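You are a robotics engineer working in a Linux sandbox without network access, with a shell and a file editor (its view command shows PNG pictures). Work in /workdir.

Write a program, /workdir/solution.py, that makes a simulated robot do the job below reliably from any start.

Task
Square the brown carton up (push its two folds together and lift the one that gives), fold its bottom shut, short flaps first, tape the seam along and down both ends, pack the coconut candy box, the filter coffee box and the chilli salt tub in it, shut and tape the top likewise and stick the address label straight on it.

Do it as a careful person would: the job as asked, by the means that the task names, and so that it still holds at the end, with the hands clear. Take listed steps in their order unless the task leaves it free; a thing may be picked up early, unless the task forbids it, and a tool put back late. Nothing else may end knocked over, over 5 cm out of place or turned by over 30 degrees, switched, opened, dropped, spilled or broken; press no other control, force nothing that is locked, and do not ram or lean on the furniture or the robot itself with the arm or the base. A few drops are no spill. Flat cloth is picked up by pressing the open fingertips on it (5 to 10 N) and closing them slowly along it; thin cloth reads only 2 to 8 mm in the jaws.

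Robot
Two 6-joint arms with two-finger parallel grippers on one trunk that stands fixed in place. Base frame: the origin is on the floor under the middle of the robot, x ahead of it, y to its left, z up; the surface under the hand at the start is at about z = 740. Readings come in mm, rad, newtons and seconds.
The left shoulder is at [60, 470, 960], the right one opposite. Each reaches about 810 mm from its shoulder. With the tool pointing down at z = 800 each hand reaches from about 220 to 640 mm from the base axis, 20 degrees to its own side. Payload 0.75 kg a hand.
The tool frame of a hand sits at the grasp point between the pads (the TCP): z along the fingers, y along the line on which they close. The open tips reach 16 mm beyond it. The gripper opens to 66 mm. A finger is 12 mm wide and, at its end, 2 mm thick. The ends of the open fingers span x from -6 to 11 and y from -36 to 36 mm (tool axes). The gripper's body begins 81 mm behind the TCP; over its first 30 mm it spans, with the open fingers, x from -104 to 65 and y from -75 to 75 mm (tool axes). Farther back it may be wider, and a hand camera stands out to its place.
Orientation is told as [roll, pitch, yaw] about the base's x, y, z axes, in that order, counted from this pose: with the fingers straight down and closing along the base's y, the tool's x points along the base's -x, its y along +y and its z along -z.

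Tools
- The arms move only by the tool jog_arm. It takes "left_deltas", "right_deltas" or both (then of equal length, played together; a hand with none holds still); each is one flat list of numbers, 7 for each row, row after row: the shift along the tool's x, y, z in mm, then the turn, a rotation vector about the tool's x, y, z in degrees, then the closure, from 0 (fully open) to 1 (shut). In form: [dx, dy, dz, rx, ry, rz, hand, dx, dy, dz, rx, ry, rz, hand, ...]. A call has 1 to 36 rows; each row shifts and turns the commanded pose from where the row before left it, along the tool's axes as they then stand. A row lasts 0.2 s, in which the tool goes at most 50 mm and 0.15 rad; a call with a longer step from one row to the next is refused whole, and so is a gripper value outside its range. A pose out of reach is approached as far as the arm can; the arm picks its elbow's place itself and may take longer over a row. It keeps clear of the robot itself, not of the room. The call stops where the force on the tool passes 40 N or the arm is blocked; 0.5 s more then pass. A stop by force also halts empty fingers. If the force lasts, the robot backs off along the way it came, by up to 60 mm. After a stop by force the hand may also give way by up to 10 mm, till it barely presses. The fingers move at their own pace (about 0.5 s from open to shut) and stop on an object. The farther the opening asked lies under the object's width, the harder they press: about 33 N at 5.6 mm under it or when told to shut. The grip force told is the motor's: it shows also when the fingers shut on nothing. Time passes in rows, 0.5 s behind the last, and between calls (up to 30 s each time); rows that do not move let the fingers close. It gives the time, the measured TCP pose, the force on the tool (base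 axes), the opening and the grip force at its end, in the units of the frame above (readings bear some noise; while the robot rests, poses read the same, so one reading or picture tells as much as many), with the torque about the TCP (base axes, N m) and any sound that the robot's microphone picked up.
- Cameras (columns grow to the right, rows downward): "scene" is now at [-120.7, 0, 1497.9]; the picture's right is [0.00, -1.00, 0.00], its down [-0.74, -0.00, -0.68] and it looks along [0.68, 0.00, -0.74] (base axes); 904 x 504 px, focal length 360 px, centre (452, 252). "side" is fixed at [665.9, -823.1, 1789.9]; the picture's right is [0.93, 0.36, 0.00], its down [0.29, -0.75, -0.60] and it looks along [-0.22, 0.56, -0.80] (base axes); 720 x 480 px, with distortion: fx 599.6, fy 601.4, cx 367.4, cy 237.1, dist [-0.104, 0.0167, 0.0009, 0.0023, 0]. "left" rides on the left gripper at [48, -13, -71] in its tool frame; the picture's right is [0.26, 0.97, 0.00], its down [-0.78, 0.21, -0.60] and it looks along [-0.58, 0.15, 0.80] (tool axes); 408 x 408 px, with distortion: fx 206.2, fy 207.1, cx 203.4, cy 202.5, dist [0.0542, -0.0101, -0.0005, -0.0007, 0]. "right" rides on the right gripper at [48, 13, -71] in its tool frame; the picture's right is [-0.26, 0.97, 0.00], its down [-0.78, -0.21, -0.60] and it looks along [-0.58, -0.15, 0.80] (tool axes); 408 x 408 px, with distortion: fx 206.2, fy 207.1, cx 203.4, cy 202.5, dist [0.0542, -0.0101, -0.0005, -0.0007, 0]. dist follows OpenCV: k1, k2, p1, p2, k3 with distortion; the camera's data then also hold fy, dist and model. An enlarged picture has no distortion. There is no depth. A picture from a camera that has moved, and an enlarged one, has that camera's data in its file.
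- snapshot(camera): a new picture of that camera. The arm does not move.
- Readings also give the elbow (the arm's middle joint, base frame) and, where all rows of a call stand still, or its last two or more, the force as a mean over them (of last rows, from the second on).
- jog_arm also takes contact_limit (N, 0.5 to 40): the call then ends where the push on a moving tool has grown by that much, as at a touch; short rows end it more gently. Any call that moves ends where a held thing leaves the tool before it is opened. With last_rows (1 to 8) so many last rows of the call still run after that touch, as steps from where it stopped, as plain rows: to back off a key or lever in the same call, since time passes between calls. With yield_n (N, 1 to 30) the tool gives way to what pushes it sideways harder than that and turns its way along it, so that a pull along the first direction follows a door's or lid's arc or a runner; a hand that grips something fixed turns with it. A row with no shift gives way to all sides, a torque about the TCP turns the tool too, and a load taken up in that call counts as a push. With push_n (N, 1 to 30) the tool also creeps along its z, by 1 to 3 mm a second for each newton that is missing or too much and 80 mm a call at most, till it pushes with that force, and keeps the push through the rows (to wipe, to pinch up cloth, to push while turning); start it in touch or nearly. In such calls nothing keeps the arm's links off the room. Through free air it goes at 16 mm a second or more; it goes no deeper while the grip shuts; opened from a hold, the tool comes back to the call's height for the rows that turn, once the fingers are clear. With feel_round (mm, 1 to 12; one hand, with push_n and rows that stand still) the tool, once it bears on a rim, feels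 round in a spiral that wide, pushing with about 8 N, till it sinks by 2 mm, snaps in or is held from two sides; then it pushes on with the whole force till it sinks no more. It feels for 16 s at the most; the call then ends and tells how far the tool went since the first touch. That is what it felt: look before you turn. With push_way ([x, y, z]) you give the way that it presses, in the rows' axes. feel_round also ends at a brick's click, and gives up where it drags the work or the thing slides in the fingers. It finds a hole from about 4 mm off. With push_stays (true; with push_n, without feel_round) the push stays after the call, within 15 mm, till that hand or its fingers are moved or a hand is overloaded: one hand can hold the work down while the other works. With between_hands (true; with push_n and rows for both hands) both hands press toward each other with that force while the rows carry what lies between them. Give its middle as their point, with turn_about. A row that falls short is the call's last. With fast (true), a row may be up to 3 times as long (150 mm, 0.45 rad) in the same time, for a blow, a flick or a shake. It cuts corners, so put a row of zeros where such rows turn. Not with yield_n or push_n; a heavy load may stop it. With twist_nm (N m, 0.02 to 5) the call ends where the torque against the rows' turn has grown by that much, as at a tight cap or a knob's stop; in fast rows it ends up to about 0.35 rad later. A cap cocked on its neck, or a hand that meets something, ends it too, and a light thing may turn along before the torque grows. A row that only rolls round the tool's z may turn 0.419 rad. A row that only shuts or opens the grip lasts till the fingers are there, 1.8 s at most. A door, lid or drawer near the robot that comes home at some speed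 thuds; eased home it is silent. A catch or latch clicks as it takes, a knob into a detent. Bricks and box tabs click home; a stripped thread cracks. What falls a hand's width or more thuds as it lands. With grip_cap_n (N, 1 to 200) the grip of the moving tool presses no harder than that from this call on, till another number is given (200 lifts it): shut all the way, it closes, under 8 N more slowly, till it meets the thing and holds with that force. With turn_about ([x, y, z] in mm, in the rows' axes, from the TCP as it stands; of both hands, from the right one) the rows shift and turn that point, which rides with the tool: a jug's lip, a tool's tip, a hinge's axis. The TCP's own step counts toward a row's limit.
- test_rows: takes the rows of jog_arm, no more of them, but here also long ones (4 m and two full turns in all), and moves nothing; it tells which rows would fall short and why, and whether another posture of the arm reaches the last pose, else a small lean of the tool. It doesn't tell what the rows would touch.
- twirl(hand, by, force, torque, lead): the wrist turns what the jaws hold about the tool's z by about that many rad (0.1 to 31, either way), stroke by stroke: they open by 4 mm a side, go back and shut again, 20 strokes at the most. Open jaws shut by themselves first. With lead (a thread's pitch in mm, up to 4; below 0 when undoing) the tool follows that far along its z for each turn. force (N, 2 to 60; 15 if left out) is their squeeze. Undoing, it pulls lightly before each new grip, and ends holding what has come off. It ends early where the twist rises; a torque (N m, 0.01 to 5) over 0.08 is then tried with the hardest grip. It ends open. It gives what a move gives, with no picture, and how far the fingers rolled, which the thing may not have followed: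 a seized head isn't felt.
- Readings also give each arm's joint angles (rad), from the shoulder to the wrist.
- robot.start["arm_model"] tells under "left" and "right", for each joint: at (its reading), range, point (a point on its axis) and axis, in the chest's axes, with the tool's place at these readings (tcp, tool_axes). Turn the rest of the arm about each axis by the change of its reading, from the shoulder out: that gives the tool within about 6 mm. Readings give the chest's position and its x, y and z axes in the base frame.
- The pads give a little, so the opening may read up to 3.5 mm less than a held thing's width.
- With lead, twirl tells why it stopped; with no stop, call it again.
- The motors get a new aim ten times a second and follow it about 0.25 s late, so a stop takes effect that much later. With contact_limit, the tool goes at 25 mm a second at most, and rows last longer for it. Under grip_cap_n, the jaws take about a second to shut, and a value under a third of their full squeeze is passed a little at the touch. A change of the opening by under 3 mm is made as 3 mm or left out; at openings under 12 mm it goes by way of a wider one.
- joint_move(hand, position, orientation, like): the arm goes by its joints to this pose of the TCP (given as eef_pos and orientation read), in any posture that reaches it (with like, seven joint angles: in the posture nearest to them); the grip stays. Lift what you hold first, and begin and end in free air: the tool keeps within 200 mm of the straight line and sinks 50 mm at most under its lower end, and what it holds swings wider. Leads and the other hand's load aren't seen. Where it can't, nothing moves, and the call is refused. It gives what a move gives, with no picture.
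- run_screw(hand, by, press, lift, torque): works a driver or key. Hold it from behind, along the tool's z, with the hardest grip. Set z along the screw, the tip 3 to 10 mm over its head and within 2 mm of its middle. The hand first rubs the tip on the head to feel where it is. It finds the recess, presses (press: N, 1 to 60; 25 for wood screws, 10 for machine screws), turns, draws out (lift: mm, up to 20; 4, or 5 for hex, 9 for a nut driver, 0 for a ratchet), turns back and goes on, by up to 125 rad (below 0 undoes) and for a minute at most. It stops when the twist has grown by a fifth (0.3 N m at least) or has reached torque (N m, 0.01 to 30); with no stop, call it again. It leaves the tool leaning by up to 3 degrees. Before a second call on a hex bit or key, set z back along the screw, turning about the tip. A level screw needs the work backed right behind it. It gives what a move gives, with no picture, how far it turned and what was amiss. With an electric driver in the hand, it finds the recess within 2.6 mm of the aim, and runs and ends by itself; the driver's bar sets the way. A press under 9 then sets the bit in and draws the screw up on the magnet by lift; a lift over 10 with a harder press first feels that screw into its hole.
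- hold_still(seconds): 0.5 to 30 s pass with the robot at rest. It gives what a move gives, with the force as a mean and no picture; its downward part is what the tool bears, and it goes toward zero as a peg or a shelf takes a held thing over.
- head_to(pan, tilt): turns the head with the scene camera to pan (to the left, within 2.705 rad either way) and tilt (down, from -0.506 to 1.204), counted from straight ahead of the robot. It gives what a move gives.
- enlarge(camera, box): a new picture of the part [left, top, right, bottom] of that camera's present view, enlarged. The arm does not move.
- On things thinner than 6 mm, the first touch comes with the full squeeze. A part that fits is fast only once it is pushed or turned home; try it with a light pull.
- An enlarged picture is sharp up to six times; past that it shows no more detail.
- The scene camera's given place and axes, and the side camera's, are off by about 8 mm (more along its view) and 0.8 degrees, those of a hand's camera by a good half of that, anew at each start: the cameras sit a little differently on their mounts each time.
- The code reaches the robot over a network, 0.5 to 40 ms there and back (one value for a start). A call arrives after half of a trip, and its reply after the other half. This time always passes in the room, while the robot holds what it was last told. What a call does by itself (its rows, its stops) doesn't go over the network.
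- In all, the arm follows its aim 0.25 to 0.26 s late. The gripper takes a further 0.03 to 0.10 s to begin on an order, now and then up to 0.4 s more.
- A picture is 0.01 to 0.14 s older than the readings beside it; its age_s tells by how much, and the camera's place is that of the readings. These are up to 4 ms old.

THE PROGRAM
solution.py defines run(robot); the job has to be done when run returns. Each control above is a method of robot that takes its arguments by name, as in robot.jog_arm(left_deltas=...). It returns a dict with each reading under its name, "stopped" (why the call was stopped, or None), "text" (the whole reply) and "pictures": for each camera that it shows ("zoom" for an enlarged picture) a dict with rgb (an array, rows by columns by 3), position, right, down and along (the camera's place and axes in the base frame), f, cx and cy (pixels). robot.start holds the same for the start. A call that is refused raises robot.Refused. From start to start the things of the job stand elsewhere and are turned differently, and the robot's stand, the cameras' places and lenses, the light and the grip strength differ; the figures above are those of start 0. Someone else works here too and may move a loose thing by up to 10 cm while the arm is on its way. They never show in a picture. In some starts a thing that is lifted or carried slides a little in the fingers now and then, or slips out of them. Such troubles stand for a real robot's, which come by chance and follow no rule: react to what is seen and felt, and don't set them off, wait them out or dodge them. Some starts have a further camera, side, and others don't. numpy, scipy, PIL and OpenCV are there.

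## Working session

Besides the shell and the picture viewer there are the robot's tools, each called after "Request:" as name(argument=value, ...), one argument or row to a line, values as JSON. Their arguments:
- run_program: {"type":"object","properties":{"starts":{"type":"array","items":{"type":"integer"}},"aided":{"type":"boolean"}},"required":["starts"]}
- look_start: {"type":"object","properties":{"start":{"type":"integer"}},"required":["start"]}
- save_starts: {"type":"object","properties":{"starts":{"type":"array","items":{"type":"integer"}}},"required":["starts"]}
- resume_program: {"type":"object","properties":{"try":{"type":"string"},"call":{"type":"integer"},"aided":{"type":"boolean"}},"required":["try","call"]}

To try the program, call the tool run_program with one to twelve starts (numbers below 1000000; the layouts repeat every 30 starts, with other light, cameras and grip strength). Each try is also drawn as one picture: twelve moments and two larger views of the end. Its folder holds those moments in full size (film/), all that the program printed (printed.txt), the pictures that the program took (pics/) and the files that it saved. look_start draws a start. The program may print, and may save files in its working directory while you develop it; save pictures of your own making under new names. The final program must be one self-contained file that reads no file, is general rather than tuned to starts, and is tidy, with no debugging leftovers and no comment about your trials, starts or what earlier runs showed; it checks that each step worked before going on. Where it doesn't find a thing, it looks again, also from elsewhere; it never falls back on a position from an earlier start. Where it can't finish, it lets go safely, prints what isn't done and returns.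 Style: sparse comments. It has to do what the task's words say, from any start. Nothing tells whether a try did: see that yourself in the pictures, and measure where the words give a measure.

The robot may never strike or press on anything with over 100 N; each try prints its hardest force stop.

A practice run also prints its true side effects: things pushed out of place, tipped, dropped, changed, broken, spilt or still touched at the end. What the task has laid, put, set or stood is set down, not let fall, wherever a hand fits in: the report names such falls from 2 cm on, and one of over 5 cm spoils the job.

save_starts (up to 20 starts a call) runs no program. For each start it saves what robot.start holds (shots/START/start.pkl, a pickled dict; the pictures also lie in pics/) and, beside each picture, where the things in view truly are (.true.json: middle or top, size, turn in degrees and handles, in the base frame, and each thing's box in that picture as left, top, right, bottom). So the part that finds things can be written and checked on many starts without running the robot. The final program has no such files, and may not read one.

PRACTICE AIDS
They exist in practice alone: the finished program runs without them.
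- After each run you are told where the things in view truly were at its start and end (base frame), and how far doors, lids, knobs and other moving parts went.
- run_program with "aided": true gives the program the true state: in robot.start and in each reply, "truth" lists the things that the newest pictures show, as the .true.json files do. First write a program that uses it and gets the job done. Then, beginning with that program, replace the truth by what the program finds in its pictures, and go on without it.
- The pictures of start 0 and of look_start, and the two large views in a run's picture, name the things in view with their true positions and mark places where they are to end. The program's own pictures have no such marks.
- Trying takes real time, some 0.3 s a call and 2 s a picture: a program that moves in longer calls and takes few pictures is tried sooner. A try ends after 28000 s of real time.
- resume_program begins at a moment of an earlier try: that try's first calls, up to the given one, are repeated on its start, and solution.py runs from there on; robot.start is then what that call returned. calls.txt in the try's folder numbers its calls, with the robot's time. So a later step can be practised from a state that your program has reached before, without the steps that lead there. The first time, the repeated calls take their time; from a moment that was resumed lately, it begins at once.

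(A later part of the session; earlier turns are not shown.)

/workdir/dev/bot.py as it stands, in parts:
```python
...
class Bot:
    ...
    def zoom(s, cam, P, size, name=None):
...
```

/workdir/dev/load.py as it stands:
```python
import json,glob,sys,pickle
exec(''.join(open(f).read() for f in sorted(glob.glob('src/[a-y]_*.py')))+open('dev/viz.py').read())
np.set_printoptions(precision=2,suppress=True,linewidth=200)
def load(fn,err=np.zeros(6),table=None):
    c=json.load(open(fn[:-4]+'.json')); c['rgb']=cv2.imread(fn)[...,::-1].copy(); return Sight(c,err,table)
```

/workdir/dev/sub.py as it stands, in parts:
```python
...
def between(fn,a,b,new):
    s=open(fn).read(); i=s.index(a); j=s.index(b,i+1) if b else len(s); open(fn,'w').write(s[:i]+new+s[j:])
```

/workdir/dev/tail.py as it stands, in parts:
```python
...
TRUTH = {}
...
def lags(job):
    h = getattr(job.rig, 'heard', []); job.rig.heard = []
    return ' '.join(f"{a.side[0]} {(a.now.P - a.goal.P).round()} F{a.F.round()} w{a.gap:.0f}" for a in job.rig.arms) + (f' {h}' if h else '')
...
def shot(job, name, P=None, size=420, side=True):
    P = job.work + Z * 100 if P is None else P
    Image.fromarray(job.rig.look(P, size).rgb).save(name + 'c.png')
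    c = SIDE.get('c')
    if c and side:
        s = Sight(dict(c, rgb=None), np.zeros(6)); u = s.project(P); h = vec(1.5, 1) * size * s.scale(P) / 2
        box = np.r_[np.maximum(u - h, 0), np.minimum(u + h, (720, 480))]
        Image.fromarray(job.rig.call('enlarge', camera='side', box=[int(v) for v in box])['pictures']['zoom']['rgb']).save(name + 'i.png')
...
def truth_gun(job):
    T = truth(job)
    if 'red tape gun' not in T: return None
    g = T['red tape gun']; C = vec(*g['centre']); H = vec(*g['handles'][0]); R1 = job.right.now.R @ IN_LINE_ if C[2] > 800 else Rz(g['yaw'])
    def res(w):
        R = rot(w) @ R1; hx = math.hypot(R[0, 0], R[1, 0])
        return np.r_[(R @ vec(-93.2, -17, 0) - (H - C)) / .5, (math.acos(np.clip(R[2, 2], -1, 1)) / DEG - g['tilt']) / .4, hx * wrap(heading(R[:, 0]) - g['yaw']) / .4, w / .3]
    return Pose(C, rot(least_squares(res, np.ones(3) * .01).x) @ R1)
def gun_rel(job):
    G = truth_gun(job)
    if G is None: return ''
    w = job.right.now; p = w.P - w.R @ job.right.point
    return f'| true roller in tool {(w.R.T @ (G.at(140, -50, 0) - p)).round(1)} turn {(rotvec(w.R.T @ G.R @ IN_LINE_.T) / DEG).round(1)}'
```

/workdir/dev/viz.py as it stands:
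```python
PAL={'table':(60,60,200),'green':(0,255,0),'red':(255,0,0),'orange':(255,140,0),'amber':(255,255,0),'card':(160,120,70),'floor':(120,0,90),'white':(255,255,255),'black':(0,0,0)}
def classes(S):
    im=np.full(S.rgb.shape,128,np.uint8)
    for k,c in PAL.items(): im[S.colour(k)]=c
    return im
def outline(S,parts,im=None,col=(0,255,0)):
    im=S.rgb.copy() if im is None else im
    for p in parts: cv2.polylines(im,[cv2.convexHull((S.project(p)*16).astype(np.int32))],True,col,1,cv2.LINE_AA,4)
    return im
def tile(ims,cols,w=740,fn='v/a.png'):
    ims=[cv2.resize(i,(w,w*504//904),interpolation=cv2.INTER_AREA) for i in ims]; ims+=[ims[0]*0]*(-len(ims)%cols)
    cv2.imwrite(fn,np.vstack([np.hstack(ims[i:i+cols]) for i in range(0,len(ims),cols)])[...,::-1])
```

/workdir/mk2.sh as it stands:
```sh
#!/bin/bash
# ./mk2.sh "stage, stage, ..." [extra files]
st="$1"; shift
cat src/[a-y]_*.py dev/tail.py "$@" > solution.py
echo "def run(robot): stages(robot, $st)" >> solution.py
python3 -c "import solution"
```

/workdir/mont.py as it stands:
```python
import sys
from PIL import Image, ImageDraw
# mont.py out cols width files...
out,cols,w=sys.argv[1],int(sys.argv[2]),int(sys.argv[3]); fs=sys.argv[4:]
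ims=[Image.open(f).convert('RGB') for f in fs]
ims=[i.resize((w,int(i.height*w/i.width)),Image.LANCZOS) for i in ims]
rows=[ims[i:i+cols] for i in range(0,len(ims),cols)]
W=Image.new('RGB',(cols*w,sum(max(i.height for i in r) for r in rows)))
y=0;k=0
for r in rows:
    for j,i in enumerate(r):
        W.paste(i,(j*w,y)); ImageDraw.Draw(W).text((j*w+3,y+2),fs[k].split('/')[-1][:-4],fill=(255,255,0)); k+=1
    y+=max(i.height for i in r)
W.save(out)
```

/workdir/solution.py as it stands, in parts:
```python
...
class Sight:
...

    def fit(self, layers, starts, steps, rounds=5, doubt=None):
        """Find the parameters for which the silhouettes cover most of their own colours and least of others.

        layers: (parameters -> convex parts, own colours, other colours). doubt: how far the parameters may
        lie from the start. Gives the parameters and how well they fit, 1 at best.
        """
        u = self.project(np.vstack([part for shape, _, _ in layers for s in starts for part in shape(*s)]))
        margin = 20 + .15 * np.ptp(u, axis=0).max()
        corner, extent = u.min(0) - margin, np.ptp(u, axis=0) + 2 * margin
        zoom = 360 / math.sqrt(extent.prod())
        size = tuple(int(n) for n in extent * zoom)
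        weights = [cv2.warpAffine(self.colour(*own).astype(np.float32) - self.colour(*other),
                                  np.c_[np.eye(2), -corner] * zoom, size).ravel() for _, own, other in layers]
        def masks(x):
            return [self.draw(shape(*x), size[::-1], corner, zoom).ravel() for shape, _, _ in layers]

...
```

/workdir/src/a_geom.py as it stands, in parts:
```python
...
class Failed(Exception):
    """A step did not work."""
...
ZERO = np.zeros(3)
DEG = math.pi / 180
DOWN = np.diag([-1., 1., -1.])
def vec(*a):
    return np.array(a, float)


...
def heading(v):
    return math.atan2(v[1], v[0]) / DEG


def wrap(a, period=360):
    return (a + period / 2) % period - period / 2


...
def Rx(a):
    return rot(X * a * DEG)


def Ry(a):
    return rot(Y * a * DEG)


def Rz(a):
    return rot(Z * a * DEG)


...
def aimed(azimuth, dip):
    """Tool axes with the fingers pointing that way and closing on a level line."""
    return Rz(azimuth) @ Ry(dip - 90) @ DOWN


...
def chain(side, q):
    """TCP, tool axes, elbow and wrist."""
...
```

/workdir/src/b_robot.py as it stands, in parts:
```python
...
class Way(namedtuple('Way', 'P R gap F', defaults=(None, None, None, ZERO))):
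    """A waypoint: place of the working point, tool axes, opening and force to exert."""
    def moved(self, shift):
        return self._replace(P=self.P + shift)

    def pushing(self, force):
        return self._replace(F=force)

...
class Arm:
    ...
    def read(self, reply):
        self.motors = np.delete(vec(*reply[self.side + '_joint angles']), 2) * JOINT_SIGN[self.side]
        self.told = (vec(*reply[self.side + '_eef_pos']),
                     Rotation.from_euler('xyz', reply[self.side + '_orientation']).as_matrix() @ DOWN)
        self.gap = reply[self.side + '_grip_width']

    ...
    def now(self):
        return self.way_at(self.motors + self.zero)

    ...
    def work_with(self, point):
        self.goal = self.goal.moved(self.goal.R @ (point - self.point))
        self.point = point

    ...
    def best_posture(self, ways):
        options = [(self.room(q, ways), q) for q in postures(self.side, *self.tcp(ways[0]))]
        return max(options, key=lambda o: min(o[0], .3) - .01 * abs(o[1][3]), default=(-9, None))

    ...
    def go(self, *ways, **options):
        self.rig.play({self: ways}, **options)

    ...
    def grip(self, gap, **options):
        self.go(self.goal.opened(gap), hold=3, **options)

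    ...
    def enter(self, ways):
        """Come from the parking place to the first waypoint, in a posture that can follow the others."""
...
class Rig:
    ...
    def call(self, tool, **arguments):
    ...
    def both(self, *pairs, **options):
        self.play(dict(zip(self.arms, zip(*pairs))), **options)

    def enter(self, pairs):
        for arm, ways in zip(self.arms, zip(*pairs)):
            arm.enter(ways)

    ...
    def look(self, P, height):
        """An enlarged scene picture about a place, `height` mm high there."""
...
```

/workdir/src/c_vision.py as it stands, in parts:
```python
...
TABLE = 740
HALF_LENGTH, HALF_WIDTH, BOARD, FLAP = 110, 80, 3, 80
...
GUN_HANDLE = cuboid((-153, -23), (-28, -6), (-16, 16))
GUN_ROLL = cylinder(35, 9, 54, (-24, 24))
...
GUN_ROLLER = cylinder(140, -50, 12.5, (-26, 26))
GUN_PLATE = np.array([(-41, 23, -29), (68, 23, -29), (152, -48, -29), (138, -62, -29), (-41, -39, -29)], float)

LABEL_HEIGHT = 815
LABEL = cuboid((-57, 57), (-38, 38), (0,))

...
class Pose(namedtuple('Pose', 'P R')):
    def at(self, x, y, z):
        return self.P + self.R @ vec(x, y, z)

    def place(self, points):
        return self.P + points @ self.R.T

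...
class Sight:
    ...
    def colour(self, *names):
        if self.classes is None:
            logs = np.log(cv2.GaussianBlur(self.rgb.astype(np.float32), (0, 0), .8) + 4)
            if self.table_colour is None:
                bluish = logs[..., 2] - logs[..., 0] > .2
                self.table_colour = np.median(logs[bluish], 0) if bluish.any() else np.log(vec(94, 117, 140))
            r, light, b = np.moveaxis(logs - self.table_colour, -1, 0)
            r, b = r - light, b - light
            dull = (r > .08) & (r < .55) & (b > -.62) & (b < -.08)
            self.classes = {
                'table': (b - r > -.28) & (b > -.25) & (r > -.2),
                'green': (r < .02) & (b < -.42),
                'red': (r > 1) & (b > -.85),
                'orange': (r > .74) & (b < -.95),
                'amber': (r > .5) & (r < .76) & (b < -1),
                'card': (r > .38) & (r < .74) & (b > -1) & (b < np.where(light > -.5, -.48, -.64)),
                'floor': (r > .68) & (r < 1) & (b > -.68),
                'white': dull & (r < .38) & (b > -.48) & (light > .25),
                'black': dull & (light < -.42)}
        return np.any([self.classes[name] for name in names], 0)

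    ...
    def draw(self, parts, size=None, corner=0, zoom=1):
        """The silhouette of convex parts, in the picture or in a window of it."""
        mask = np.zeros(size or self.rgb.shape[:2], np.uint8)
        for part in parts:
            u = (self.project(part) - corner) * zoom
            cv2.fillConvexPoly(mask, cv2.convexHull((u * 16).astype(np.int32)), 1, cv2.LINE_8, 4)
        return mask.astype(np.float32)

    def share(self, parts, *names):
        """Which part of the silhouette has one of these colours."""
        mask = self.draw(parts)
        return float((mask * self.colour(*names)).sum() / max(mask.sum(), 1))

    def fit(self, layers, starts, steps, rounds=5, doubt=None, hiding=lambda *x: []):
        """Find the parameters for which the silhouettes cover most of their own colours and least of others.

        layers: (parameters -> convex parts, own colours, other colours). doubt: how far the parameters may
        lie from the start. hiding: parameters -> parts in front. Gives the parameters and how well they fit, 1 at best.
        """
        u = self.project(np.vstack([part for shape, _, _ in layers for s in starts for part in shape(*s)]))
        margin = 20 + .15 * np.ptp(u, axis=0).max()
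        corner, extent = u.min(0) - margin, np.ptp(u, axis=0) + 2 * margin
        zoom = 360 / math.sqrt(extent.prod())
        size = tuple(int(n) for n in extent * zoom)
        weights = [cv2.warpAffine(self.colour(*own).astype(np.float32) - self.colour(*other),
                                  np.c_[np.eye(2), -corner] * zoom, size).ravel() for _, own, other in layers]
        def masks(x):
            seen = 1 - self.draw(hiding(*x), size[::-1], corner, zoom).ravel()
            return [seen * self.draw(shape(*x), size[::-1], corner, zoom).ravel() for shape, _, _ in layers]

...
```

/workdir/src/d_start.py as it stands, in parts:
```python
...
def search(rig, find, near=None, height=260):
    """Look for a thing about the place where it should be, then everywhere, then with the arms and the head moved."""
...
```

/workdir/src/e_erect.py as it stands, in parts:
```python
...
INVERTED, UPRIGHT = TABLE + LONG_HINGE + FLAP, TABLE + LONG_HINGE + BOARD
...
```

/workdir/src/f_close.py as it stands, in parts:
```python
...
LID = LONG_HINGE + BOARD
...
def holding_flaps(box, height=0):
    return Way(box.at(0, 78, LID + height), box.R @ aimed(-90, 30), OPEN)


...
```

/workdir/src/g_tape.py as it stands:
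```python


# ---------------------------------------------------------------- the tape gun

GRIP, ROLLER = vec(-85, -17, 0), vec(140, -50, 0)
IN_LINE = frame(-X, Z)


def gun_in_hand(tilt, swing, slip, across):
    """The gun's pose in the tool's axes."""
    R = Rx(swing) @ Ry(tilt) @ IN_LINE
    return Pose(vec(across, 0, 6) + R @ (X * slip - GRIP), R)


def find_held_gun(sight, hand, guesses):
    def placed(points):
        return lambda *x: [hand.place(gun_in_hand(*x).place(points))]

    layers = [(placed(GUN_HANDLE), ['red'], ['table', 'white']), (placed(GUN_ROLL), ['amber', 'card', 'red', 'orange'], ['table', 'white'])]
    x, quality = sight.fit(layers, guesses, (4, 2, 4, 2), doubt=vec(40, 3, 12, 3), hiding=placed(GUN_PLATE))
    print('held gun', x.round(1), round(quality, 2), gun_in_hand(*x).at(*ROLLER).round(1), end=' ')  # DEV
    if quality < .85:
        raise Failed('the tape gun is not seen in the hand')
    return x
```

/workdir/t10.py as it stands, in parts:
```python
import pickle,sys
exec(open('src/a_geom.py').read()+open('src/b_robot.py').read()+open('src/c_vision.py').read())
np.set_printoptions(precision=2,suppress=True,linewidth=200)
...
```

View /workdir/v/a.png

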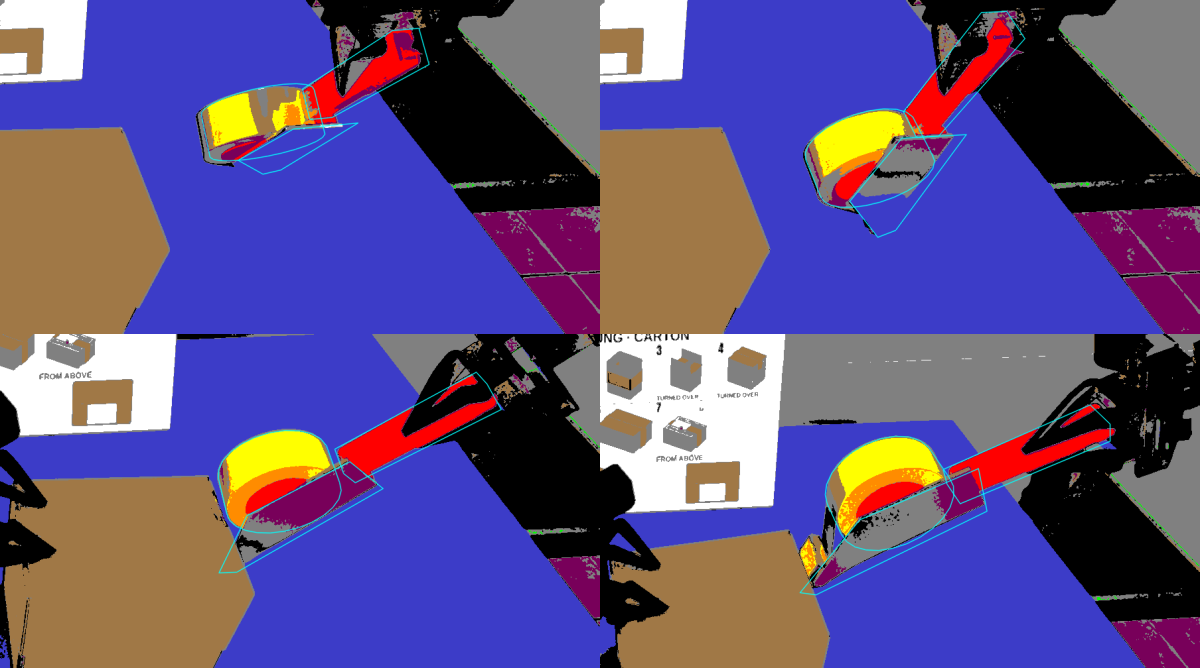

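```bash
cd /workdir; cat >> src/g_tape.py <<'E'


def see_held_gun(job, guesses):
    """Look at the hanging gun edge-on, and make its roller the working point."""
    rig, right = job.rig, job.right
    right.work_with(ZERO)
    hand = Pose(*right.now[:2])
    x = find_held_gun(rig.look(hand.at(0, 0, 100), 320), hand, guesses)
    job.gun = gun_in_hand(*x)
    right.load = job.gun.at(30, 0, 0), Z * 4.5
    print(gun_rel(job))  # DEV
    return x[0]


def showing_gun(job, lean=0):
    P = vec(job.work[0], -490, TABLE + 290)
    return Way(P, Rz(heading(P - job.rig.wide.origin) + 90) @ Ry(-lean) @ DOWN, 0)


def take_gun(job):
    """Lift the gun by its handle; its weight swings it down until it hangs in line with the fingers."""
    rig, right = job.rig, job.right
    gun = search(rig, find_gun, job.gun_home.P)
    right.work_with(ZERO)

    def way(shift, lean=15, gap=58):
        return Way(gun.at(*GRIP + shift), gun.R @ Ry(-lean) @ DOWN, gap)

    def lift():
        return [way(vec(10, 0, 80), 15, 0), way(vec(0, 0, 160), 8, 0), way(vec(-20, 0, 250), 0, 0), showing_gun(job)]

    right.enter([way(Z * 110), way(ZERO)] + lift())
    gun = search(rig, find_gun, gun.P)
    right.go(way(Z * 110), way(Z * 40))
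    right.go(way(ZERO), step=15)
    right.grip(0, grip_cap_n=200)
    if not 15 < right.gap < 28:
        raise Failed('the handle of the tape gun is not in the fingers')
    right.load = Z * 60, Z * 3.5
    right.go(*lift(), step=20)
    hang = tilt = see_held_gun(job, [(t, 0, 0, 0) for t in (-45, -30, -15, 0)])
    for _ in range(3):
        if abs(tilt) < 6:
            break
        right.go(showing_gun(job, np.sign(tilt) * hang + (tilt < 0) * (hang - tilt) * .5), turn=.08, hold=2)
        right.go(showing_gun(job), turn=.08, hold=1)
        tilt = see_held_gun(job, [(t, 0, 0, 0) for t in (-20, -10, 0, 10)])
    right.work_with(job.gun.at(*ROLLER))


# ---------------------------------------------------------------- taping

ON_TOP, ON_END, DOWN_END = LID + 12.5, HALF_LENGTH + BOARD + 12.5, LID - 68


def rolling(job, y, z, slant, force=ZERO):
    """The roller at that place over the seam, with the gun slanting to the right."""
    box = job.box
    return Way(box.at(0, y, z), box.R @ Rx(slant) @ DOWN @ IN_LINE @ job.gun.R.T, 0, box.R @ force)


def tack(job):
    """A first piece of tape keeps the long flaps down."""
    right, down = job.right, -Z * 8
    right.go(right.goal.moved(Z * 190), rolling(job, -110, ON_TOP + 50, 40), rolling(job, 35, ON_TOP + 30, 40), turn=.1)
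    print('over', roller(job))  # DEV
    right.go(rolling(job, 35, ON_TOP, 40), rolling(job, 35, ON_TOP, 40, down), step=10, hold=1)
    print('on', roller(job))  # DEV
    right.go(rolling(job, -85, ON_TOP, 40, down), step=12, hold=1)
    print('end', roller(job))  # DEV
    right.go(rolling(job, -85, ON_TOP + 20, 40), rolling(job, -200, ON_TOP + 70, 40))
    shot(job, 'tack', size=300)  # DEV


def holding_aside(box, height=0):
    return Way(box.at(-54, 10, LID + height), box.R @ aimed(-50, 48), 0)


def tape_seam(job, press=12):
    rig, left, right, box = job.rig, job.left, job.right, job.box
    hold = holding_aside(box).pushing(-Z * 20)
    left.go(holding_flaps(box, 10), holding_flaps(box, 40), holding_aside(box, 40))
    left.go(holding_aside(box), hold, step=10)
    print('aside', lags(job))  # DEV

    def roll(*steps, **options):
        for s in steps:
            way = rolling(job, *s)
            rig.both((hold.pushing(hold.F - way.F * vec(.7, .7, 0)), way), **options)
            print(s[:3], roller(job))  # DEV

    right.go(rolling(job, 0, ON_TOP + 45, 35), rolling(job, ON_END + 25, ON_TOP + 30, 20), rolling(job, ON_END + 25, DOWN_END, 3), turn=.1)
    print('left', roller(job))  # DEV
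    roll((ON_END, DOWN_END, 3), (ON_END, DOWN_END, 3, -Y * press), (ON_END, LID - 5, 3, -Y * press), (ON_END + 6, LID, 5),
         (ON_END, ON_TOP + 15, 15), (HALF_LENGTH - 3, ON_TOP + 12, 25), (HALF_LENGTH - 3, ON_TOP, 25, -Z * 8),
         (0, ON_TOP, 40, -Z * 8), (-HALF_LENGTH, ON_TOP, 50, -Z * 8), (-HALF_LENGTH - 10, ON_TOP + 8, 55),
         (-ON_END - 20, ON_TOP, 62), (-ON_END - 15, LID - 10, 64), (-ON_END, LID - 10, 64, Y * press),
         (-ON_END, DOWN_END, 64, Y * press), (-ON_END - 8, DOWN_END, 64), (-ON_END - 8, DOWN_END, 30), step=10, turn=.08)
    right.go(rolling(job, -ON_END - 110, DOWN_END + 20, 30))
    left.go(holding_aside(box, 30), holding_flaps(box, 40), holding_flaps(box, 10).moved(Y * 130))
    shot(job, 'tape', size=300)  # DEV
    rig.call('enlarge', camera='left', box=[0, 0, 408, 408])
    rig.call('enlarge', camera='right', box=[0, 0, 408, 408])
E
cat >> dev/tail.py <<'E'
def roller(job):
    G = truth_gun(job); T = TRUTH
    if G is None: return lags(job)
    c = T['brown carton']; R = Rz(wrap(c['yaw'] + 90, 180)); P = (vec(*T['left wall']['centre']) + vec(*T['right wall']['centre'])) / 2
    h = getattr(job.rig, 'heard', []); job.rig.heard = []; M = R.T @ G.R
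    return f"{(R.T @ (G.at(140, -50, 0) - P)).round()} psi {math.atan2(M[1, 0], -M[2, 0]) / DEG:.0f} tilt {M[0, 0] / DEG:.0f} F{job.right.F.round()} box {(P - job.box.P).round()} {h or ''}"
E
./mk2.sh "bearings, make_room, crack, square, stand, shut1, shut2, take_gun, tack, tape_seam"
```

```text
(no output)
```

Request:
resume_program(
  try="runs/056_start16",
  call=197,
  aided=true,
)

```text
start 16: the program ran to its end; ended at 269 s after 28 calls; force stops 0; side effects: parcel back bottom is still touched; parcel front bottom is still touched; parcel gun is still touched; picture: runs/058_start16/film.png
truly, at the start (base frame, mm): brown carton middle [450.0, -120.0, 742.0], turned -90.0 degrees; coconut candy box middle [414.0, 209.0, 757.0], turned 0.0 degrees; brown carton inside top [405.0, -120.0, 823.0], turned -90.0 degrees; filter coffee box middle [431.0, 281.0, 760.0], turned 179.0 degrees; chilli salt tub middle [314.0, 302.0, 763.0], turned 32.0 degrees; address label middle [555.0, 160.0, 815.0], turned -90.0 degrees; brown carton left bottom flap middle [363.0, -90.0, 748.0], turned to 0.0 degrees (shut 90.0, open 0.0); brown carton front bottom flap middle [359.0, -120.0, 742.0], turned to 0.0 degrees (shut 90.0, open 0.0); brown carton left wall middle [450.0, -90.0, 748.0], turned to 2.0 degrees (shut 90.0, open 0.0); brown carton back bottom flap middle [359.0, -280.0, 751.0], turned to 0.0 degrees (shut 90.0, open 0.0); brown carton left top flap middle [537.0, -90.0, 748.0], turned to 0.0 degrees (shut 90.0, open 0.0); brown carton back wall middle [450.0, -280.0, 751.0], turned to 178.0 degrees (shut 90.0, open 0.0); brown carton right bottom flap middle [363.0, -310.0, 745.0], turned to -0.0 degrees (shut 90.0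, open 0.0); brown carton front top flap middle [541.0, -120.0, 742.0], turned to 0.0 degrees (shut 90.0, open 0.0); label feeder middle [581.0, 160.0, 777.0], turned -90.0 degrees; brown carton right wall middle [450.0, -310.0, 745.0], turned to 2.0 degrees (shut 90.0, open 0.0)
truly, at the end (base frame, mm): brown carton middle [285.0, -223.0, 871.0], turned -92.0 degrees; coconut candy box middle [414.0, 209.0, 757.0], turned 0.0 degrees; brown carton inside top [367.0, -226.0, 916.0], turned -92.0 degrees; filter coffee box middle [431.0, 281.0, 760.0], turned 179.0 degrees; chilli salt tub middle [314.0, 302.0, 763.0], turned 32.0 degrees; address label middle [555.0, 160.0, 815.0], turned -90.0 degrees; brown carton left bottom flap middle [370.0, -154.0, 918.0], turned to 90.0 degrees (shut 90.0, open 0.0); brown carton left wall middle [371.0, -113.0, 871.0], turned to 90.5 degrees (shut 90.0, open 0.0); brown carton back bottom flap middle [408.0, -225.0, 922.0], turned to 90.3 degrees (shut 90.0, open 0.0); brown carton front bottom flap middle [325.0, -224.0, 922.0], turned to 90.3 degrees (shut 90.0, open 0.0); red tape gun middle [368.0, -461.0, 940.0], turned 40.0 degrees; brown carton back wall middle [448.0, -227.0, 871.0], turned to 89.5 degrees (shut 90.0, open 0.0); brown carton left top flap middle [371.0, -113.0, 784.0], turned to 0.0 degrees (shut 90.0, open 0.0); brown carton right bottom flap middle [364.0, -296.0, 917.0], turned to 92.3 degrees (shut 90.0, open 0.0); brown carton back top flap middle [447.0, -227.0, 780.0], turned to 2.2 degrees (shut 90.0, open 0.0); brown carton front top flap middle [284.0, -223.0, 780.0], turned to -1.0 degrees (shut 90.0, open 0.0)
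truly, parts that move: brown carton left bottom flap turns from 90 (shut) to 0 (open) degrees: 0 at the start, 0 to 90 on the way, 90 at the end; brown carton front bottom flap turns from 90 (shut) to 0 (open) degrees: 0 at the start, 0 to 90.3 on the way, 90.3 at the end; brown carton left wall turns from 90 (shut) to 0 (open) degrees: 2 at the start, 2 to 90.5 on the way, 90.5 at the end; brown carton back bottom flap turns from 90 (shut) to 0 (open) degrees: 0 at the start, 0 to 90.3 on the way, 90.3 at the end; brown carton left top flap turns from 90 (shut) to 0 (open) degrees: 0 at the start, 0 to 0 on the way, 0 at the end; brown carton back wall turns from 90 (shut) to 0 (open) degrees: 178 at the start, 89.5 to 178 on the way, 89.5 at the end; brown carton right bottom flap turns from 90 (shut) to 0 (open) degrees: -0 at the start, -0 to 92.3 on the way, 92.3 at the end; brown carton front top flap turns from 90 (shut) to 0 (open) degrees: 0 at the start, -1.1 to 0 on the way, -1 at the end
held gun [-19 -8 -6 -6.1] 0.87 [-77.4 -3.9 215.6] | true roller in tool [-104.3 -34.8 207.4] turn [1.4 -24.6 -1.6]
held gun [-7.5 -3.9 0 -6.8] 0.92 [-36.1 -17.8 230.8] | true roller in tool [-43 -32.5 230.5] turn [0.1 -8.9 3.6]
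held gun [-7 -3 -2 -7] 0.93 [-34.2 -21.4 228.8] | true roller in tool [-46.1 -33.1 229.8] turn [0.5 -9.1 -0.8]
held gun [-8 -1.2 0 -6.9] 0.93 [-38.2 -28.1 229.5] | true roller in tool [-44.6 -33.9 229.4] turn [0.5 -9 1.4]
MARK take_gun 222 t 269
FAILED tack the right arm cannot reach [403 -456 990] l [3 1 3] F[1 1 18] w66 r [0 -1 1] F[-8 -1 -8] w22 | true [367 -225 871] -2.0 tilt 90 wall 90.5 bot [90, 90, 90, 92] top [2, 0, -1, 0] ['tack:1186', 'go:257', 'play:321']
```

```bash
cd /workdir; cat > t13.py <<'E'
exec(open('dev/load.py').read())
fs=sorted(glob.glob('runs/058_start16/pics/*zoom.png'))[-7:]
print(fs)
tc=load(fs[0]); tc.colour('table')
ims=[]
for f in fs[2:4]:
    S=load(f,table=tc.table_colour); ims+=[S.rgb,classes(S)]
tile(ims,2,700)
E
python3 t13.py
```

```text
['runs/058_start16/pics/239_zoom.png', 'runs/058_start16/pics/245_zoom.png', 'runs/058_start16/pics/249_zoom.png', 'runs/058_start16/pics/253_zoom.png', 'runs/058_start16/pics/257_zoom.png', 'runs/058_start16/pics/261_zoom.png', 'runs/058_start16/pics/262_zoom.png']
```

View /workdir/v/a.png

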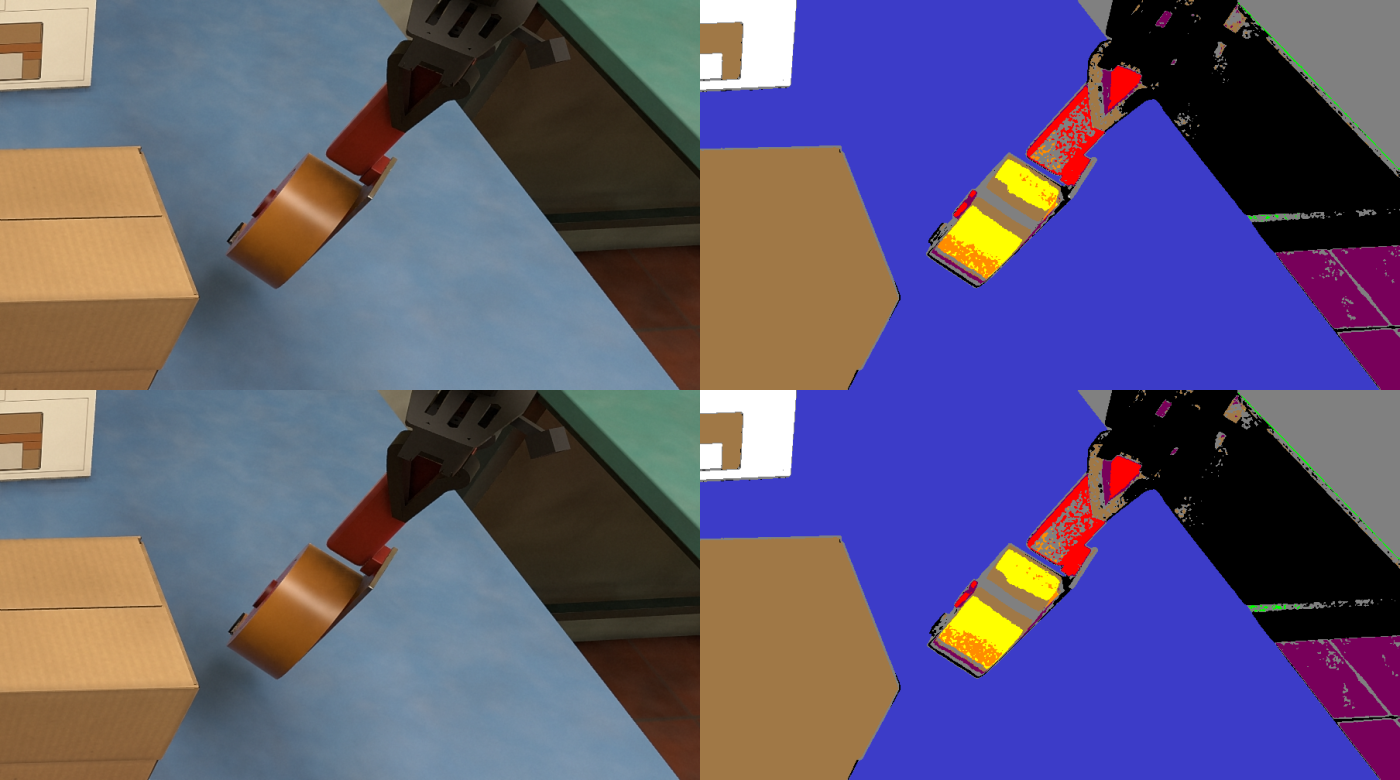

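```bash
cd /workdir; python3 - <<'E'
from dev.sub import *
f='src/g_tape.py'
between(f,"def gun_in_hand","def see_held_gun",'''def gun_in_hand(tilt, slip, across):
    """The gun's pose in the tool's axes."""
    R = Rx(1) @ Ry(tilt) @ IN_LINE
    return Pose(vec(across, 0, 6) + R @ (X * slip - GRIP), R)


def find_held_gun(sight, hand):
    def placed(*parts):
        return lambda *x: [hand.place(gun_in_hand(*x).place(points)) for points in parts]

    layer = placed(GUN_HANDLE, GUN_ROLL), ['warm'], ['table', 'white']
    x, quality = sight.fit([layer], [(tilt, 0, -4) for tilt in range(-45, 31, 15)], (4, 6, 3), doubt=vec(90, 20, 4))
    print('held gun', x.round(1), round(quality, 2), gun_in_hand(*x).at(*ROLLER).round(1), end=' ')  # DEV
    if quality < .85 or sight.share(placed(GUN_ROLL)(*x), 'amber', 'orange') < .15:
        raise Failed('the tape gun is not seen in the hand')
    return x


''')
sub('src/c_vision.py',"""                'white': dull""","""                'warm': r > .42,
                'white': dull""")
sub('src/c_vision.py',"def fit(self, layers, starts, steps, rounds=5, doubt=None, hiding=lambda *x: []):","def fit(self, layers, starts, steps, rounds=5, doubt=None):")
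sub('src/c_vision.py',"lie from the start. hiding: parameters -> parts in front. Gives","lie from the start. Gives")
sub('src/c_vision.py',"            seen = 1 - self.draw(hiding(*x), size[::-1], corner, zoom).ravel()\n            return [seen * self.draw(","            return [self.draw(")
between('src/c_vision.py',"GUN_PLATE =","\nLABEL_HEIGHT","")
E
cat >> dev/load.py <<'E'
def states(run):
    out=[]
    with open(f'runs/{run}/state2.pkl','rb') as f:
        while True:
            try: out.append(pickle.load(f))
            except EOFError: return out
E
cat > t13.py <<'E'
exec(open('dev/load.py').read())
st=states('058_start16')[-1][2]; rig,right=st[1],st[3]
p,R=chain('right',right['motors']+right['zero'])[:2]; H=Pose(p+right['mount'],R)
ims=[]
for n in (245,249,253,257):
    S=load(f'runs/058_start16/pics/{n}_zoom.png',rig['camera_error'],rig['table_colour'])
    x=find_held_gun(S,H); print(); g=gun_in_hand(*x)
    ims.append(outline(S,[H.place(g.place(p)) for p in (GUN_HANDLE,GUN_ROLL)],None,(0,255,255))[50:400,200:828])
tile(ims[::3],2,700)
E
python3 t13.py
```

```text
held gun [-23.8   3.   -4.8] 0.94 [-96.6 -36.6 214.1] 
held gun [-10.2   4.5  -6.4] 0.95 [-47.3 -36.9 231.2] 
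held gun [-10.    3.4  -6.1] 0.94 [-45.7 -36.9 230.3] 
held gun [-10.5   5.2  -5.1] 0.94 [-47.1 -36.9 231.8] 
```

View /workdir/v/a.png

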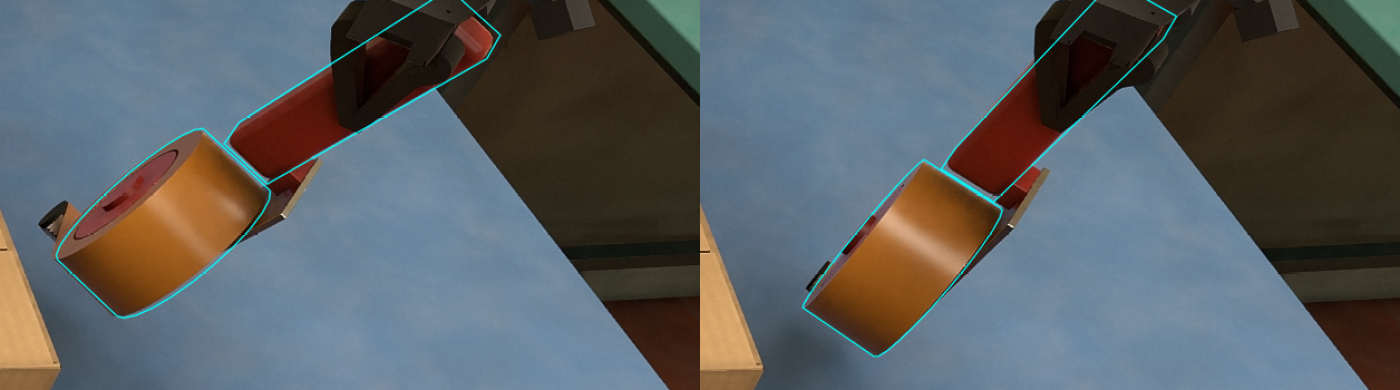

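```bash
cd /workdir; python3 - <<'E'
from dev.sub import *
f='src/g_tape.py'
sub(f,"def see_held_gun(job, guesses):","def see_held_gun(job):")
sub(f,"hand, guesses)\n","hand)\n")
between(f,"    hang = tilt = see_held_gun","    right.work_with(job.gun.at(*ROLLER))",'''    lean = -see_held_gun(job) + 17
    for _ in range(3):
        right.go(showing_gun(job, lean), turn=.08, hold=2)
        right.go(showing_gun(job, 10), turn=.08, hold=1)
        if see_held_gun(job) > 9:
            break
        lean += 10
''')
sub(f,"right.go(right.goal.moved(Z * 190), rolling(job, -110, ON_TOP + 50, 40),","right.go(rolling(job, -240, ON_TOP + 10, 30), rolling(job, -130, ON_TOP + 40, 40),")
sub(f,"box.at(-54, 10, LID + height), box.R @ aimed(-50, 48), 0)","box.at(-54, 30, LID + height), box.R @ aimed(-42, 35), 0)")
sub(f,"rolling(job, ON_END + 25, ON_TOP + 30, 20), rolling(job, ON_END + 25, DOWN_END, 3)","rolling(job, ON_END + 22, ON_TOP + 25, 25), rolling(job, ON_END + 18, LID - 20, 12), rolling(job, ON_END + 12, DOWN_END, 3)")
sub(f,"(ON_END, LID - 5, 3, -Y * press), (ON_END + 6, LID, 5),","(ON_END, LID - 5, 8, -Y * press), (ON_END + 6, LID, 12),")
sub(f,"(ON_END, ON_TOP + 15, 15),","(ON_END, ON_TOP + 15, 20),")
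E
./mk2.sh "bearings, make_room, crack, square, stand, shut1, shut2, take_gun, tack, tape_seam"
cat > t11.py <<'E'
from dev.fake import *
class J: pass
job=J()
for x in (365,405):
  for z in (INVERTED,UPRIGHT):
    job.box=box=Pose(vec(x,-230,z),np.eye(3))
    print(x,z)
    rep(L,[holding_flaps(box, 10), holding_flaps(box, 40), holding_aside(box, 40),holding_aside(box)],'aside')
    for r in (10,22):
        job.gun=gun_in_hand(r,0,-5); Rr.point=job.gun.at(*ROLLER); press=0
        steps=[(-240, ON_TOP + 10, 30),(35, ON_TOP + 30, 40),(ON_END + 22, ON_TOP + 25, 25),(ON_END + 18, LID - 20, 12),(ON_END + 12, DOWN_END, 3),(ON_END, LID - 5, 8, -Y * press), (ON_END + 6, LID, 12),
         (ON_END, ON_TOP + 15, 20), (HALF_LENGTH - 3, ON_TOP + 12, 25), (HALF_LENGTH - 3, ON_TOP, 25, -Z * 8),
         (0, ON_TOP, 40, -Z * 8), (-HALF_LENGTH, ON_TOP, 50, -Z * 8), (-HALF_LENGTH - 10, ON_TOP + 8, 55),
         (-ON_END - 20, ON_TOP, 62), (-ON_END - 15, LID - 10, 64), (-ON_END, LID - 10, 64, Y * press),
         (-ON_END, DOWN_END, 64, Y * press), (-ON_END - 8, DOWN_END, 64), (-ON_END - 8, DOWN_END, 30),(-ON_END - 110, DOWN_END + 20, 30)]
        rep(Rr,[rolling(job,*s) for s in steps],f'r{r}')
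E
python3 t11.py | cut -c1-110
```

```text
365 871
aside | room 0.33 lo [-1.4 0.7 0.8 -1.1 0.3 -1.1] hi [-1 0.9 1.2 0.8 0.8 1.4] | room -1.15 lo [-1.4 0.7 0.8 2 
r10 | room 0.27 lo [-0.8 -0.3 0.8 -0.1 1.4 -0.9] hi [1 0.4 2 0.9 1.9 1] | room -1.04 lo [-0.8 -0.3 0.8 -3.2 -1
r22 | room 0.41 lo [-0.9 -0.4 1.1 -0.3 1.1 -0.9] hi [1 0.3 2.1 1 1.8 1] | room -1.13 lo [-0.9 -0.4 1.1 -3.4 -1
365 794
aside | room 0.04 lo [-1.4 0.8 0.9 -1.4 0.1 -1.3] hi [-1 1 1.3 1 0.7 1.7] | room -1.37 lo [-1.4 0.8 0.9 1.8 -0
r10 | room 0.43 lo [-0.8 -0.3 1.2 -0.1 1.1 -1.1] hi [1 0.4 2.1 0.9 1.8 1] | room -1.07 lo [-0.8 -0.3 1.2 -3.2 
r22 | room 0.55 lo [-0.9 -0.4 1.4 -0.3 0.9 -1.2] hi [1 0.3 2.3 1 1.6 1.1] | room -1.21 lo [-0.9 -0.4 1.4 -3.5 
405 871
aside | room 0.25 lo [-1.3 0.7 0.6 -1 0.4 -0.9] hi [-0.9 0.9 1 0.7 0.8 1.3] | room -1.02 lo [-1.3 0.7 0.6 2.1 
r10 | room 0.17 lo [-0.7 -0.2 0.6 -0.1 1.4 -0.8] hi [0.9 0.6 1.8 1 1.9 0.9] | room -0.97 lo [-0.7 -0.2 0.6 -3.
r22 | room 0.47 lo [-0.8 -0.3 0.9 -0.3 1.1 -0.9] hi [1 0.4 2 1.1 1.7 1] | room -1.05 lo [-0.8 -0.3 0.9 -3.4 -1
405 794
aside | room 0.18 lo [-1.3 0.8 0.8 -1.2 0.2 -1.1] hi [-0.9 1 1.1 0.9 0.6 1.5] | room -1.23 lo [-1.3 0.8 0.8 1.
r10 | room 0.45 lo [-0.7 -0.2 1.1 -0.1 1.2 -1] hi [0.9 0.5 2 0.9 1.8 0.9] | room -1.00 lo [-0.7 -0.2 1.1 -3.2 
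r22 | room 0.59 lo [-0.8 -0.3 1.3 -0.3 0.9 -1.1] hi [1 0.4 2.2 1.1 1.6 1] | room -1.13 lo [-0.8 -0.3 1.3 -3.4 
```

```bash
cd /workdir; python3 - <<'E'
from dev.sub import *
sub('src/b_robot.py',"min(o[0], .3) - .01 * abs(o[1][3])","min(o[0], .3) + .02 * (o[1][4] > 0)")
f='src/g_tape.py'
sub(f,"holding_flaps(box, 40), holding_aside(box, 40))","holding_flaps(box, 30), halfway, holding_aside(box, 25))")
sub(f,"left.go(holding_aside(box, 30), holding_flaps(box, 40),","left.go(holding_aside(box, 25), halfway, holding_flaps(box, 30),")
sub(f,"    hold = holding_aside(box).pushing(-Z * 20)\n","    hold = holding_aside(box).pushing(-Z * 20)\n    halfway = Way(box.at(-40, 60, LID + 25), box.R @ aimed(-66, 44), 0)\n")
E
./mk2.sh "bearings, make_room, crack, square, stand, shut1, shut2, take_gun, tack, tape_seam"
```

```text
(no output)
```

Request:
resume_program(
  try="runs/051_start16",
  call=140,
  aided=true,
)

```text
start 16: the program ran to its end; ended at 329 s after 127 calls; force stops 0; side effects: parcel gun is still touched; picture: runs/059_start16/film.png
truly, at the start (base frame, mm): brown carton middle [450.0, -120.0, 742.0], turned -90.0 degrees; coconut candy box middle [414.0, 209.0, 757.0], turned 0.0 degrees; brown carton inside top [405.0, -120.0, 823.0], turned -90.0 degrees; filter coffee box middle [431.0, 281.0, 760.0], turned 179.0 degrees; chilli salt tub middle [314.0, 302.0, 763.0], turned 32.0 degrees; address label middle [555.0, 160.0, 815.0], turned -90.0 degrees; brown carton left bottom flap middle [363.0, -90.0, 748.0], turned to 0.0 degrees (shut 90.0, open 0.0); brown carton front bottom flap middle [359.0, -120.0, 742.0], turned to 0.0 degrees (shut 90.0, open 0.0); brown carton left wall middle [450.0, -90.0, 748.0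], turned to 2.0 degrees (shut 90.0, open 0.0); brown carton back bottom flap middle [359.0, -280.0, 751.0], turned to 0.0 degrees (shut 90.0, open 0.0); brown carton left top flap middle [537.0, -90.0, 748.0], turned to 0.0 degrees (shut 90.0, open 0.0); brown carton back wall middle [450.0, -280.0, 751.0], turned to 178.0 degrees (shut 90.0, open 0.0); brown carton right bottom flap middle [363.0, -310.0, 745.0], turned to -0.0 degrees (shut 90.0, open 0.0); brown carton front top flap middle [541.0, -120.0, 742.0], turned to 0.0 degrees (shut 90.0, open 0.0); label feeder middle [581.0, 160.0, 777.0], turned -90.0 degrees; brown carton right wall middle [450.0, -310.0, 745.0], turned to 2.0 degrees (shut 90.0, open 0.0)
truly, at the end (base frame, mm): brown carton middle [284.0, -220.0, 871.0], turned -89.0 degrees; coconut candy box middle [414.0, 209.0, 757.0], turned 0.0 degrees; brown carton inside top [366.0, -219.0, 916.0], turned -89.0 degrees; filter coffee box middle [431.0, 281.0, 760.0], turned 179.0 degrees; chilli salt tub middle [314.0, 302.0, 763.0], turned 32.0 degrees; address label middle [555.0, 160.0, 815.0], turned -90.0 degrees; brown carton left wall middle [365.0, -106.0, 871.0], turned to 91.0 degrees (shut 90.0, open 0.0); red tape gun middle [370.0, -493.0, 1017.0], turned 85.0 degrees; brown carton left bottom flap middle [366.0, -147.0, 918.0], turned to 90.0 degrees (shut 90.0, open 0.0); brown carton left top flap middle [365.0, -106.0, 784.0], turned to -0.0 degrees (shut 90.0, open 0.0); brown carton back bottom flap middle [407.0, -216.0, 922.0], turned to 90.3 degrees (shut 90.0, open 0.0); brown carton front bottom flap middle [325.0, -220.0, 922.0], turned to 90.3 degrees (shut 90.0, open 0.0); brown carton back wall middle [448.0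, -215.0, 871.0], turned to 89.0 degrees (shut 90.0, open 0.0); brown carton back top flap middle [447.0, -215.0, 780.0], turned to 0.8 degrees (shut 90.0, open 0.0); brown carton front top flap middle [286.0, -220.0, 780.0], turned to 1.8 degrees (shut 90.0, open 0.0); brown carton right bottom flap middle [366.0, -289.0, 917.0], turned to 92.2 degrees (shut 90.0, open 0.0)
truly, parts that move: brown carton left bottom flap turns from 90 (shut) to 0 (open) degrees: 0 at the start, 0 to 105.9 on the way, 90 at the end; brown carton front bottom flap turns from 90 (shut) to 0 (open) degrees: 0 at the start, 0 to 90.3 on the way, 90.3 at the end; brown carton left wall turns from 90 (shut) to 0 (open) degrees: 2 at the start, 2 to 92.2 on the way, 91 at the end; brown carton back bottom flap turns from 90 (shut) to 0 (open) degrees: 0 at the start, 0 to 90.5 on the way, 90.3 at the end; brown carton left top flap turns from 90 (shut) to 0 (open) degrees: 0 at the start, 0 to 0 on the way, -0 at the end; brown carton back wall turns from 90 (shut) to 0 (open) degrees: 178 at the start, 87.8 to 178 on the way, 89 at the end; brown carton right bottom flap turns from 90 (shut) to 0 (open) degrees: -0 at the start, -0 to 154.3 on the way, 92.2 at the end; brown carton front top flap turns from 90 (shut) to 0 (open) degrees: 0 at the start, -1.9 to 1.8 on the way, 1.8 at the end
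1, 92] top [2, 0, -1, 0]
near 15 l [-3 -2 -2] F[-14 14 2] w66 r [-1 1 1] F[10 0 20] w0 | true [366 -225 871] -2.0 tilt 90 wall 91.0 bot [90, 90, 14, 92] top [3, 0, -2, 0]
near 40 l [-2 -2 2] F[-11 9 5] w66 r [-1 1 1] F[4 -2 18] w0 | true [366 -225 871] -2.0 tilt 90 wall 91.0 bot [90, 90, 40, 92] top [3, 0, -2, 0]
near 65 l [3 -1 1] F[-5 4 7] w66 r [-2 1 1] F[0 -3 16] w0 | true [366 -225 871] -2.0 tilt 90 wall 91.0 bot [90, 90, 69, 92] top [2, 0, -1, 0]
near 90 l [3 0 3] F[4 -5 13] w66 r [-2 1 1] F[0 -1 17] w0 | true [366 -225 871] -2.0 tilt 90 wall 91.0 bot [90, 90, 90, 92] top [2, 0, -1, 0]
held l [2 0 2] F[1 -2 19] w66 r [-1 -2 -2] F[0 2 -5] w0 | true [366 -225 871] -2.0 tilt 90 wall 91.0 bot [90, 90, 90, 92] top [2, 0, -1, 0]
MARK shut2 197 t 247
held gun [-23.2 -0.4 -7.6] 0.94 [-96.2 -36.6 211.8] | true roller in tool [-93.4 -33.9 212] turn [-0.1 -22.7 4.8]
held gun [16.5 7.1 -9.1] 0.97 [56.9 -36.9 228] | true roller in tool [51.4 -35.1 228.1] turn [0.7 16.4 -2.4]
MARK take_gun 214 t 267
over [3 41 102] psi 41 tilt -1 F[7 0 2] box [-4 5 0] 
on [0 36 65] psi 40 tilt -1 F[6 1 5] box [-4 5 0] ['rip']
end [5 -82 67] psi 41 tilt -1 F[-5 4 -5] box [-4 5 0] ['rip, rip']
MARK tack 224 t 280
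aside l [0 1 1] F[0 3 25] w0 r [1 0 1] F[-4 5 -8] w22 ['snap']
left [-1 139 -14] psi 3 tilt 0 F[-9 -13 -14] box [-4 5 0] 
(125.5, -14, 3) [5 129 -16] psi 4 tilt 1 F[8 16 3] box [-4 5 0] 
(125.5, -14, 3) [9 127 -21] psi 8 tilt 0 F[6 17 -2] box [-4 5 0] 
(125.5, 49, 8) [9 126 41] psi 12 tilt -0 F[0 8 -10] box [-4 5 0] ['rip']
(131.5, 54, 12) [4 138 50] psi 13 tilt -0 F[11 13 6] box [-4 5 0] 
(125.5, 81.5, 20) [6 133 79] psi 21 tilt 0 F[8 10 6] box [-4 5 0] 
(107, 78.5, 25) [7 117 78] psi 27 tilt 0 F[8 7 4] box [-4 5 0] 
(107, 66.5, 25) [-2 118 61] psi 27 tilt -1 F[7 8 4] box [-4 5 0] ['rip']
(0, 66.5, 40) [4 11 65] psi 43 tilt -1 F[8 1 3] box [-4 5 0] ['rip, rip, rip']
(-110, 66.5, 50) [6 -102 65] psi 52 tilt -1 F[-5 6 -5] box [-4 5 0] ['snap, rip']
(-120, 74.5, 55) [8 -115 73] psi 55 tilt -1 F[-6 7 -7] box [-4 5 0] 
(-145.5, 66.5, 62) [8 -140 67] psi 62 tilt -1 F[-6 7 -7] box [-4 5 0] 
(-140.5, 44, 64) [8 -136 45] psi 64 tilt -1 F[2 0 0] box [-4 5 0] 
(-125.5, 44, 64) [3 -127 34] psi 60 tilt 0 F[5 -16 -5] box [-4 8 0] ['snap, rip']
(-125.5, -14, 64) [-3 -128 -20] psi 60 tilt 2 F[0 -10 2] box [-2 12 0] ['rip']
(-133.5, -14, 64) [2 -147 -28] psi 59 tilt 3 F[-4 7 -2] box [-2 12 0] 
(-133.5, -14, 30) [6 -159 -23] psi 24 tilt 2 F[0 -1 -10] box [-2 12 0] 
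MARK tape_seam 267 t 329
```

```bash
cd /workdir; z=($(ls runs/059_start16/pics/*zoom.png | tail -2)); python3 mont.py v/a.png 2 600 runs/059_start16/tackc.png runs/059_start16/tacki.png runs/059_start16/tapec.png runs/059_start16/tapei.png ${z[@]}
```

```text
(no output)
```

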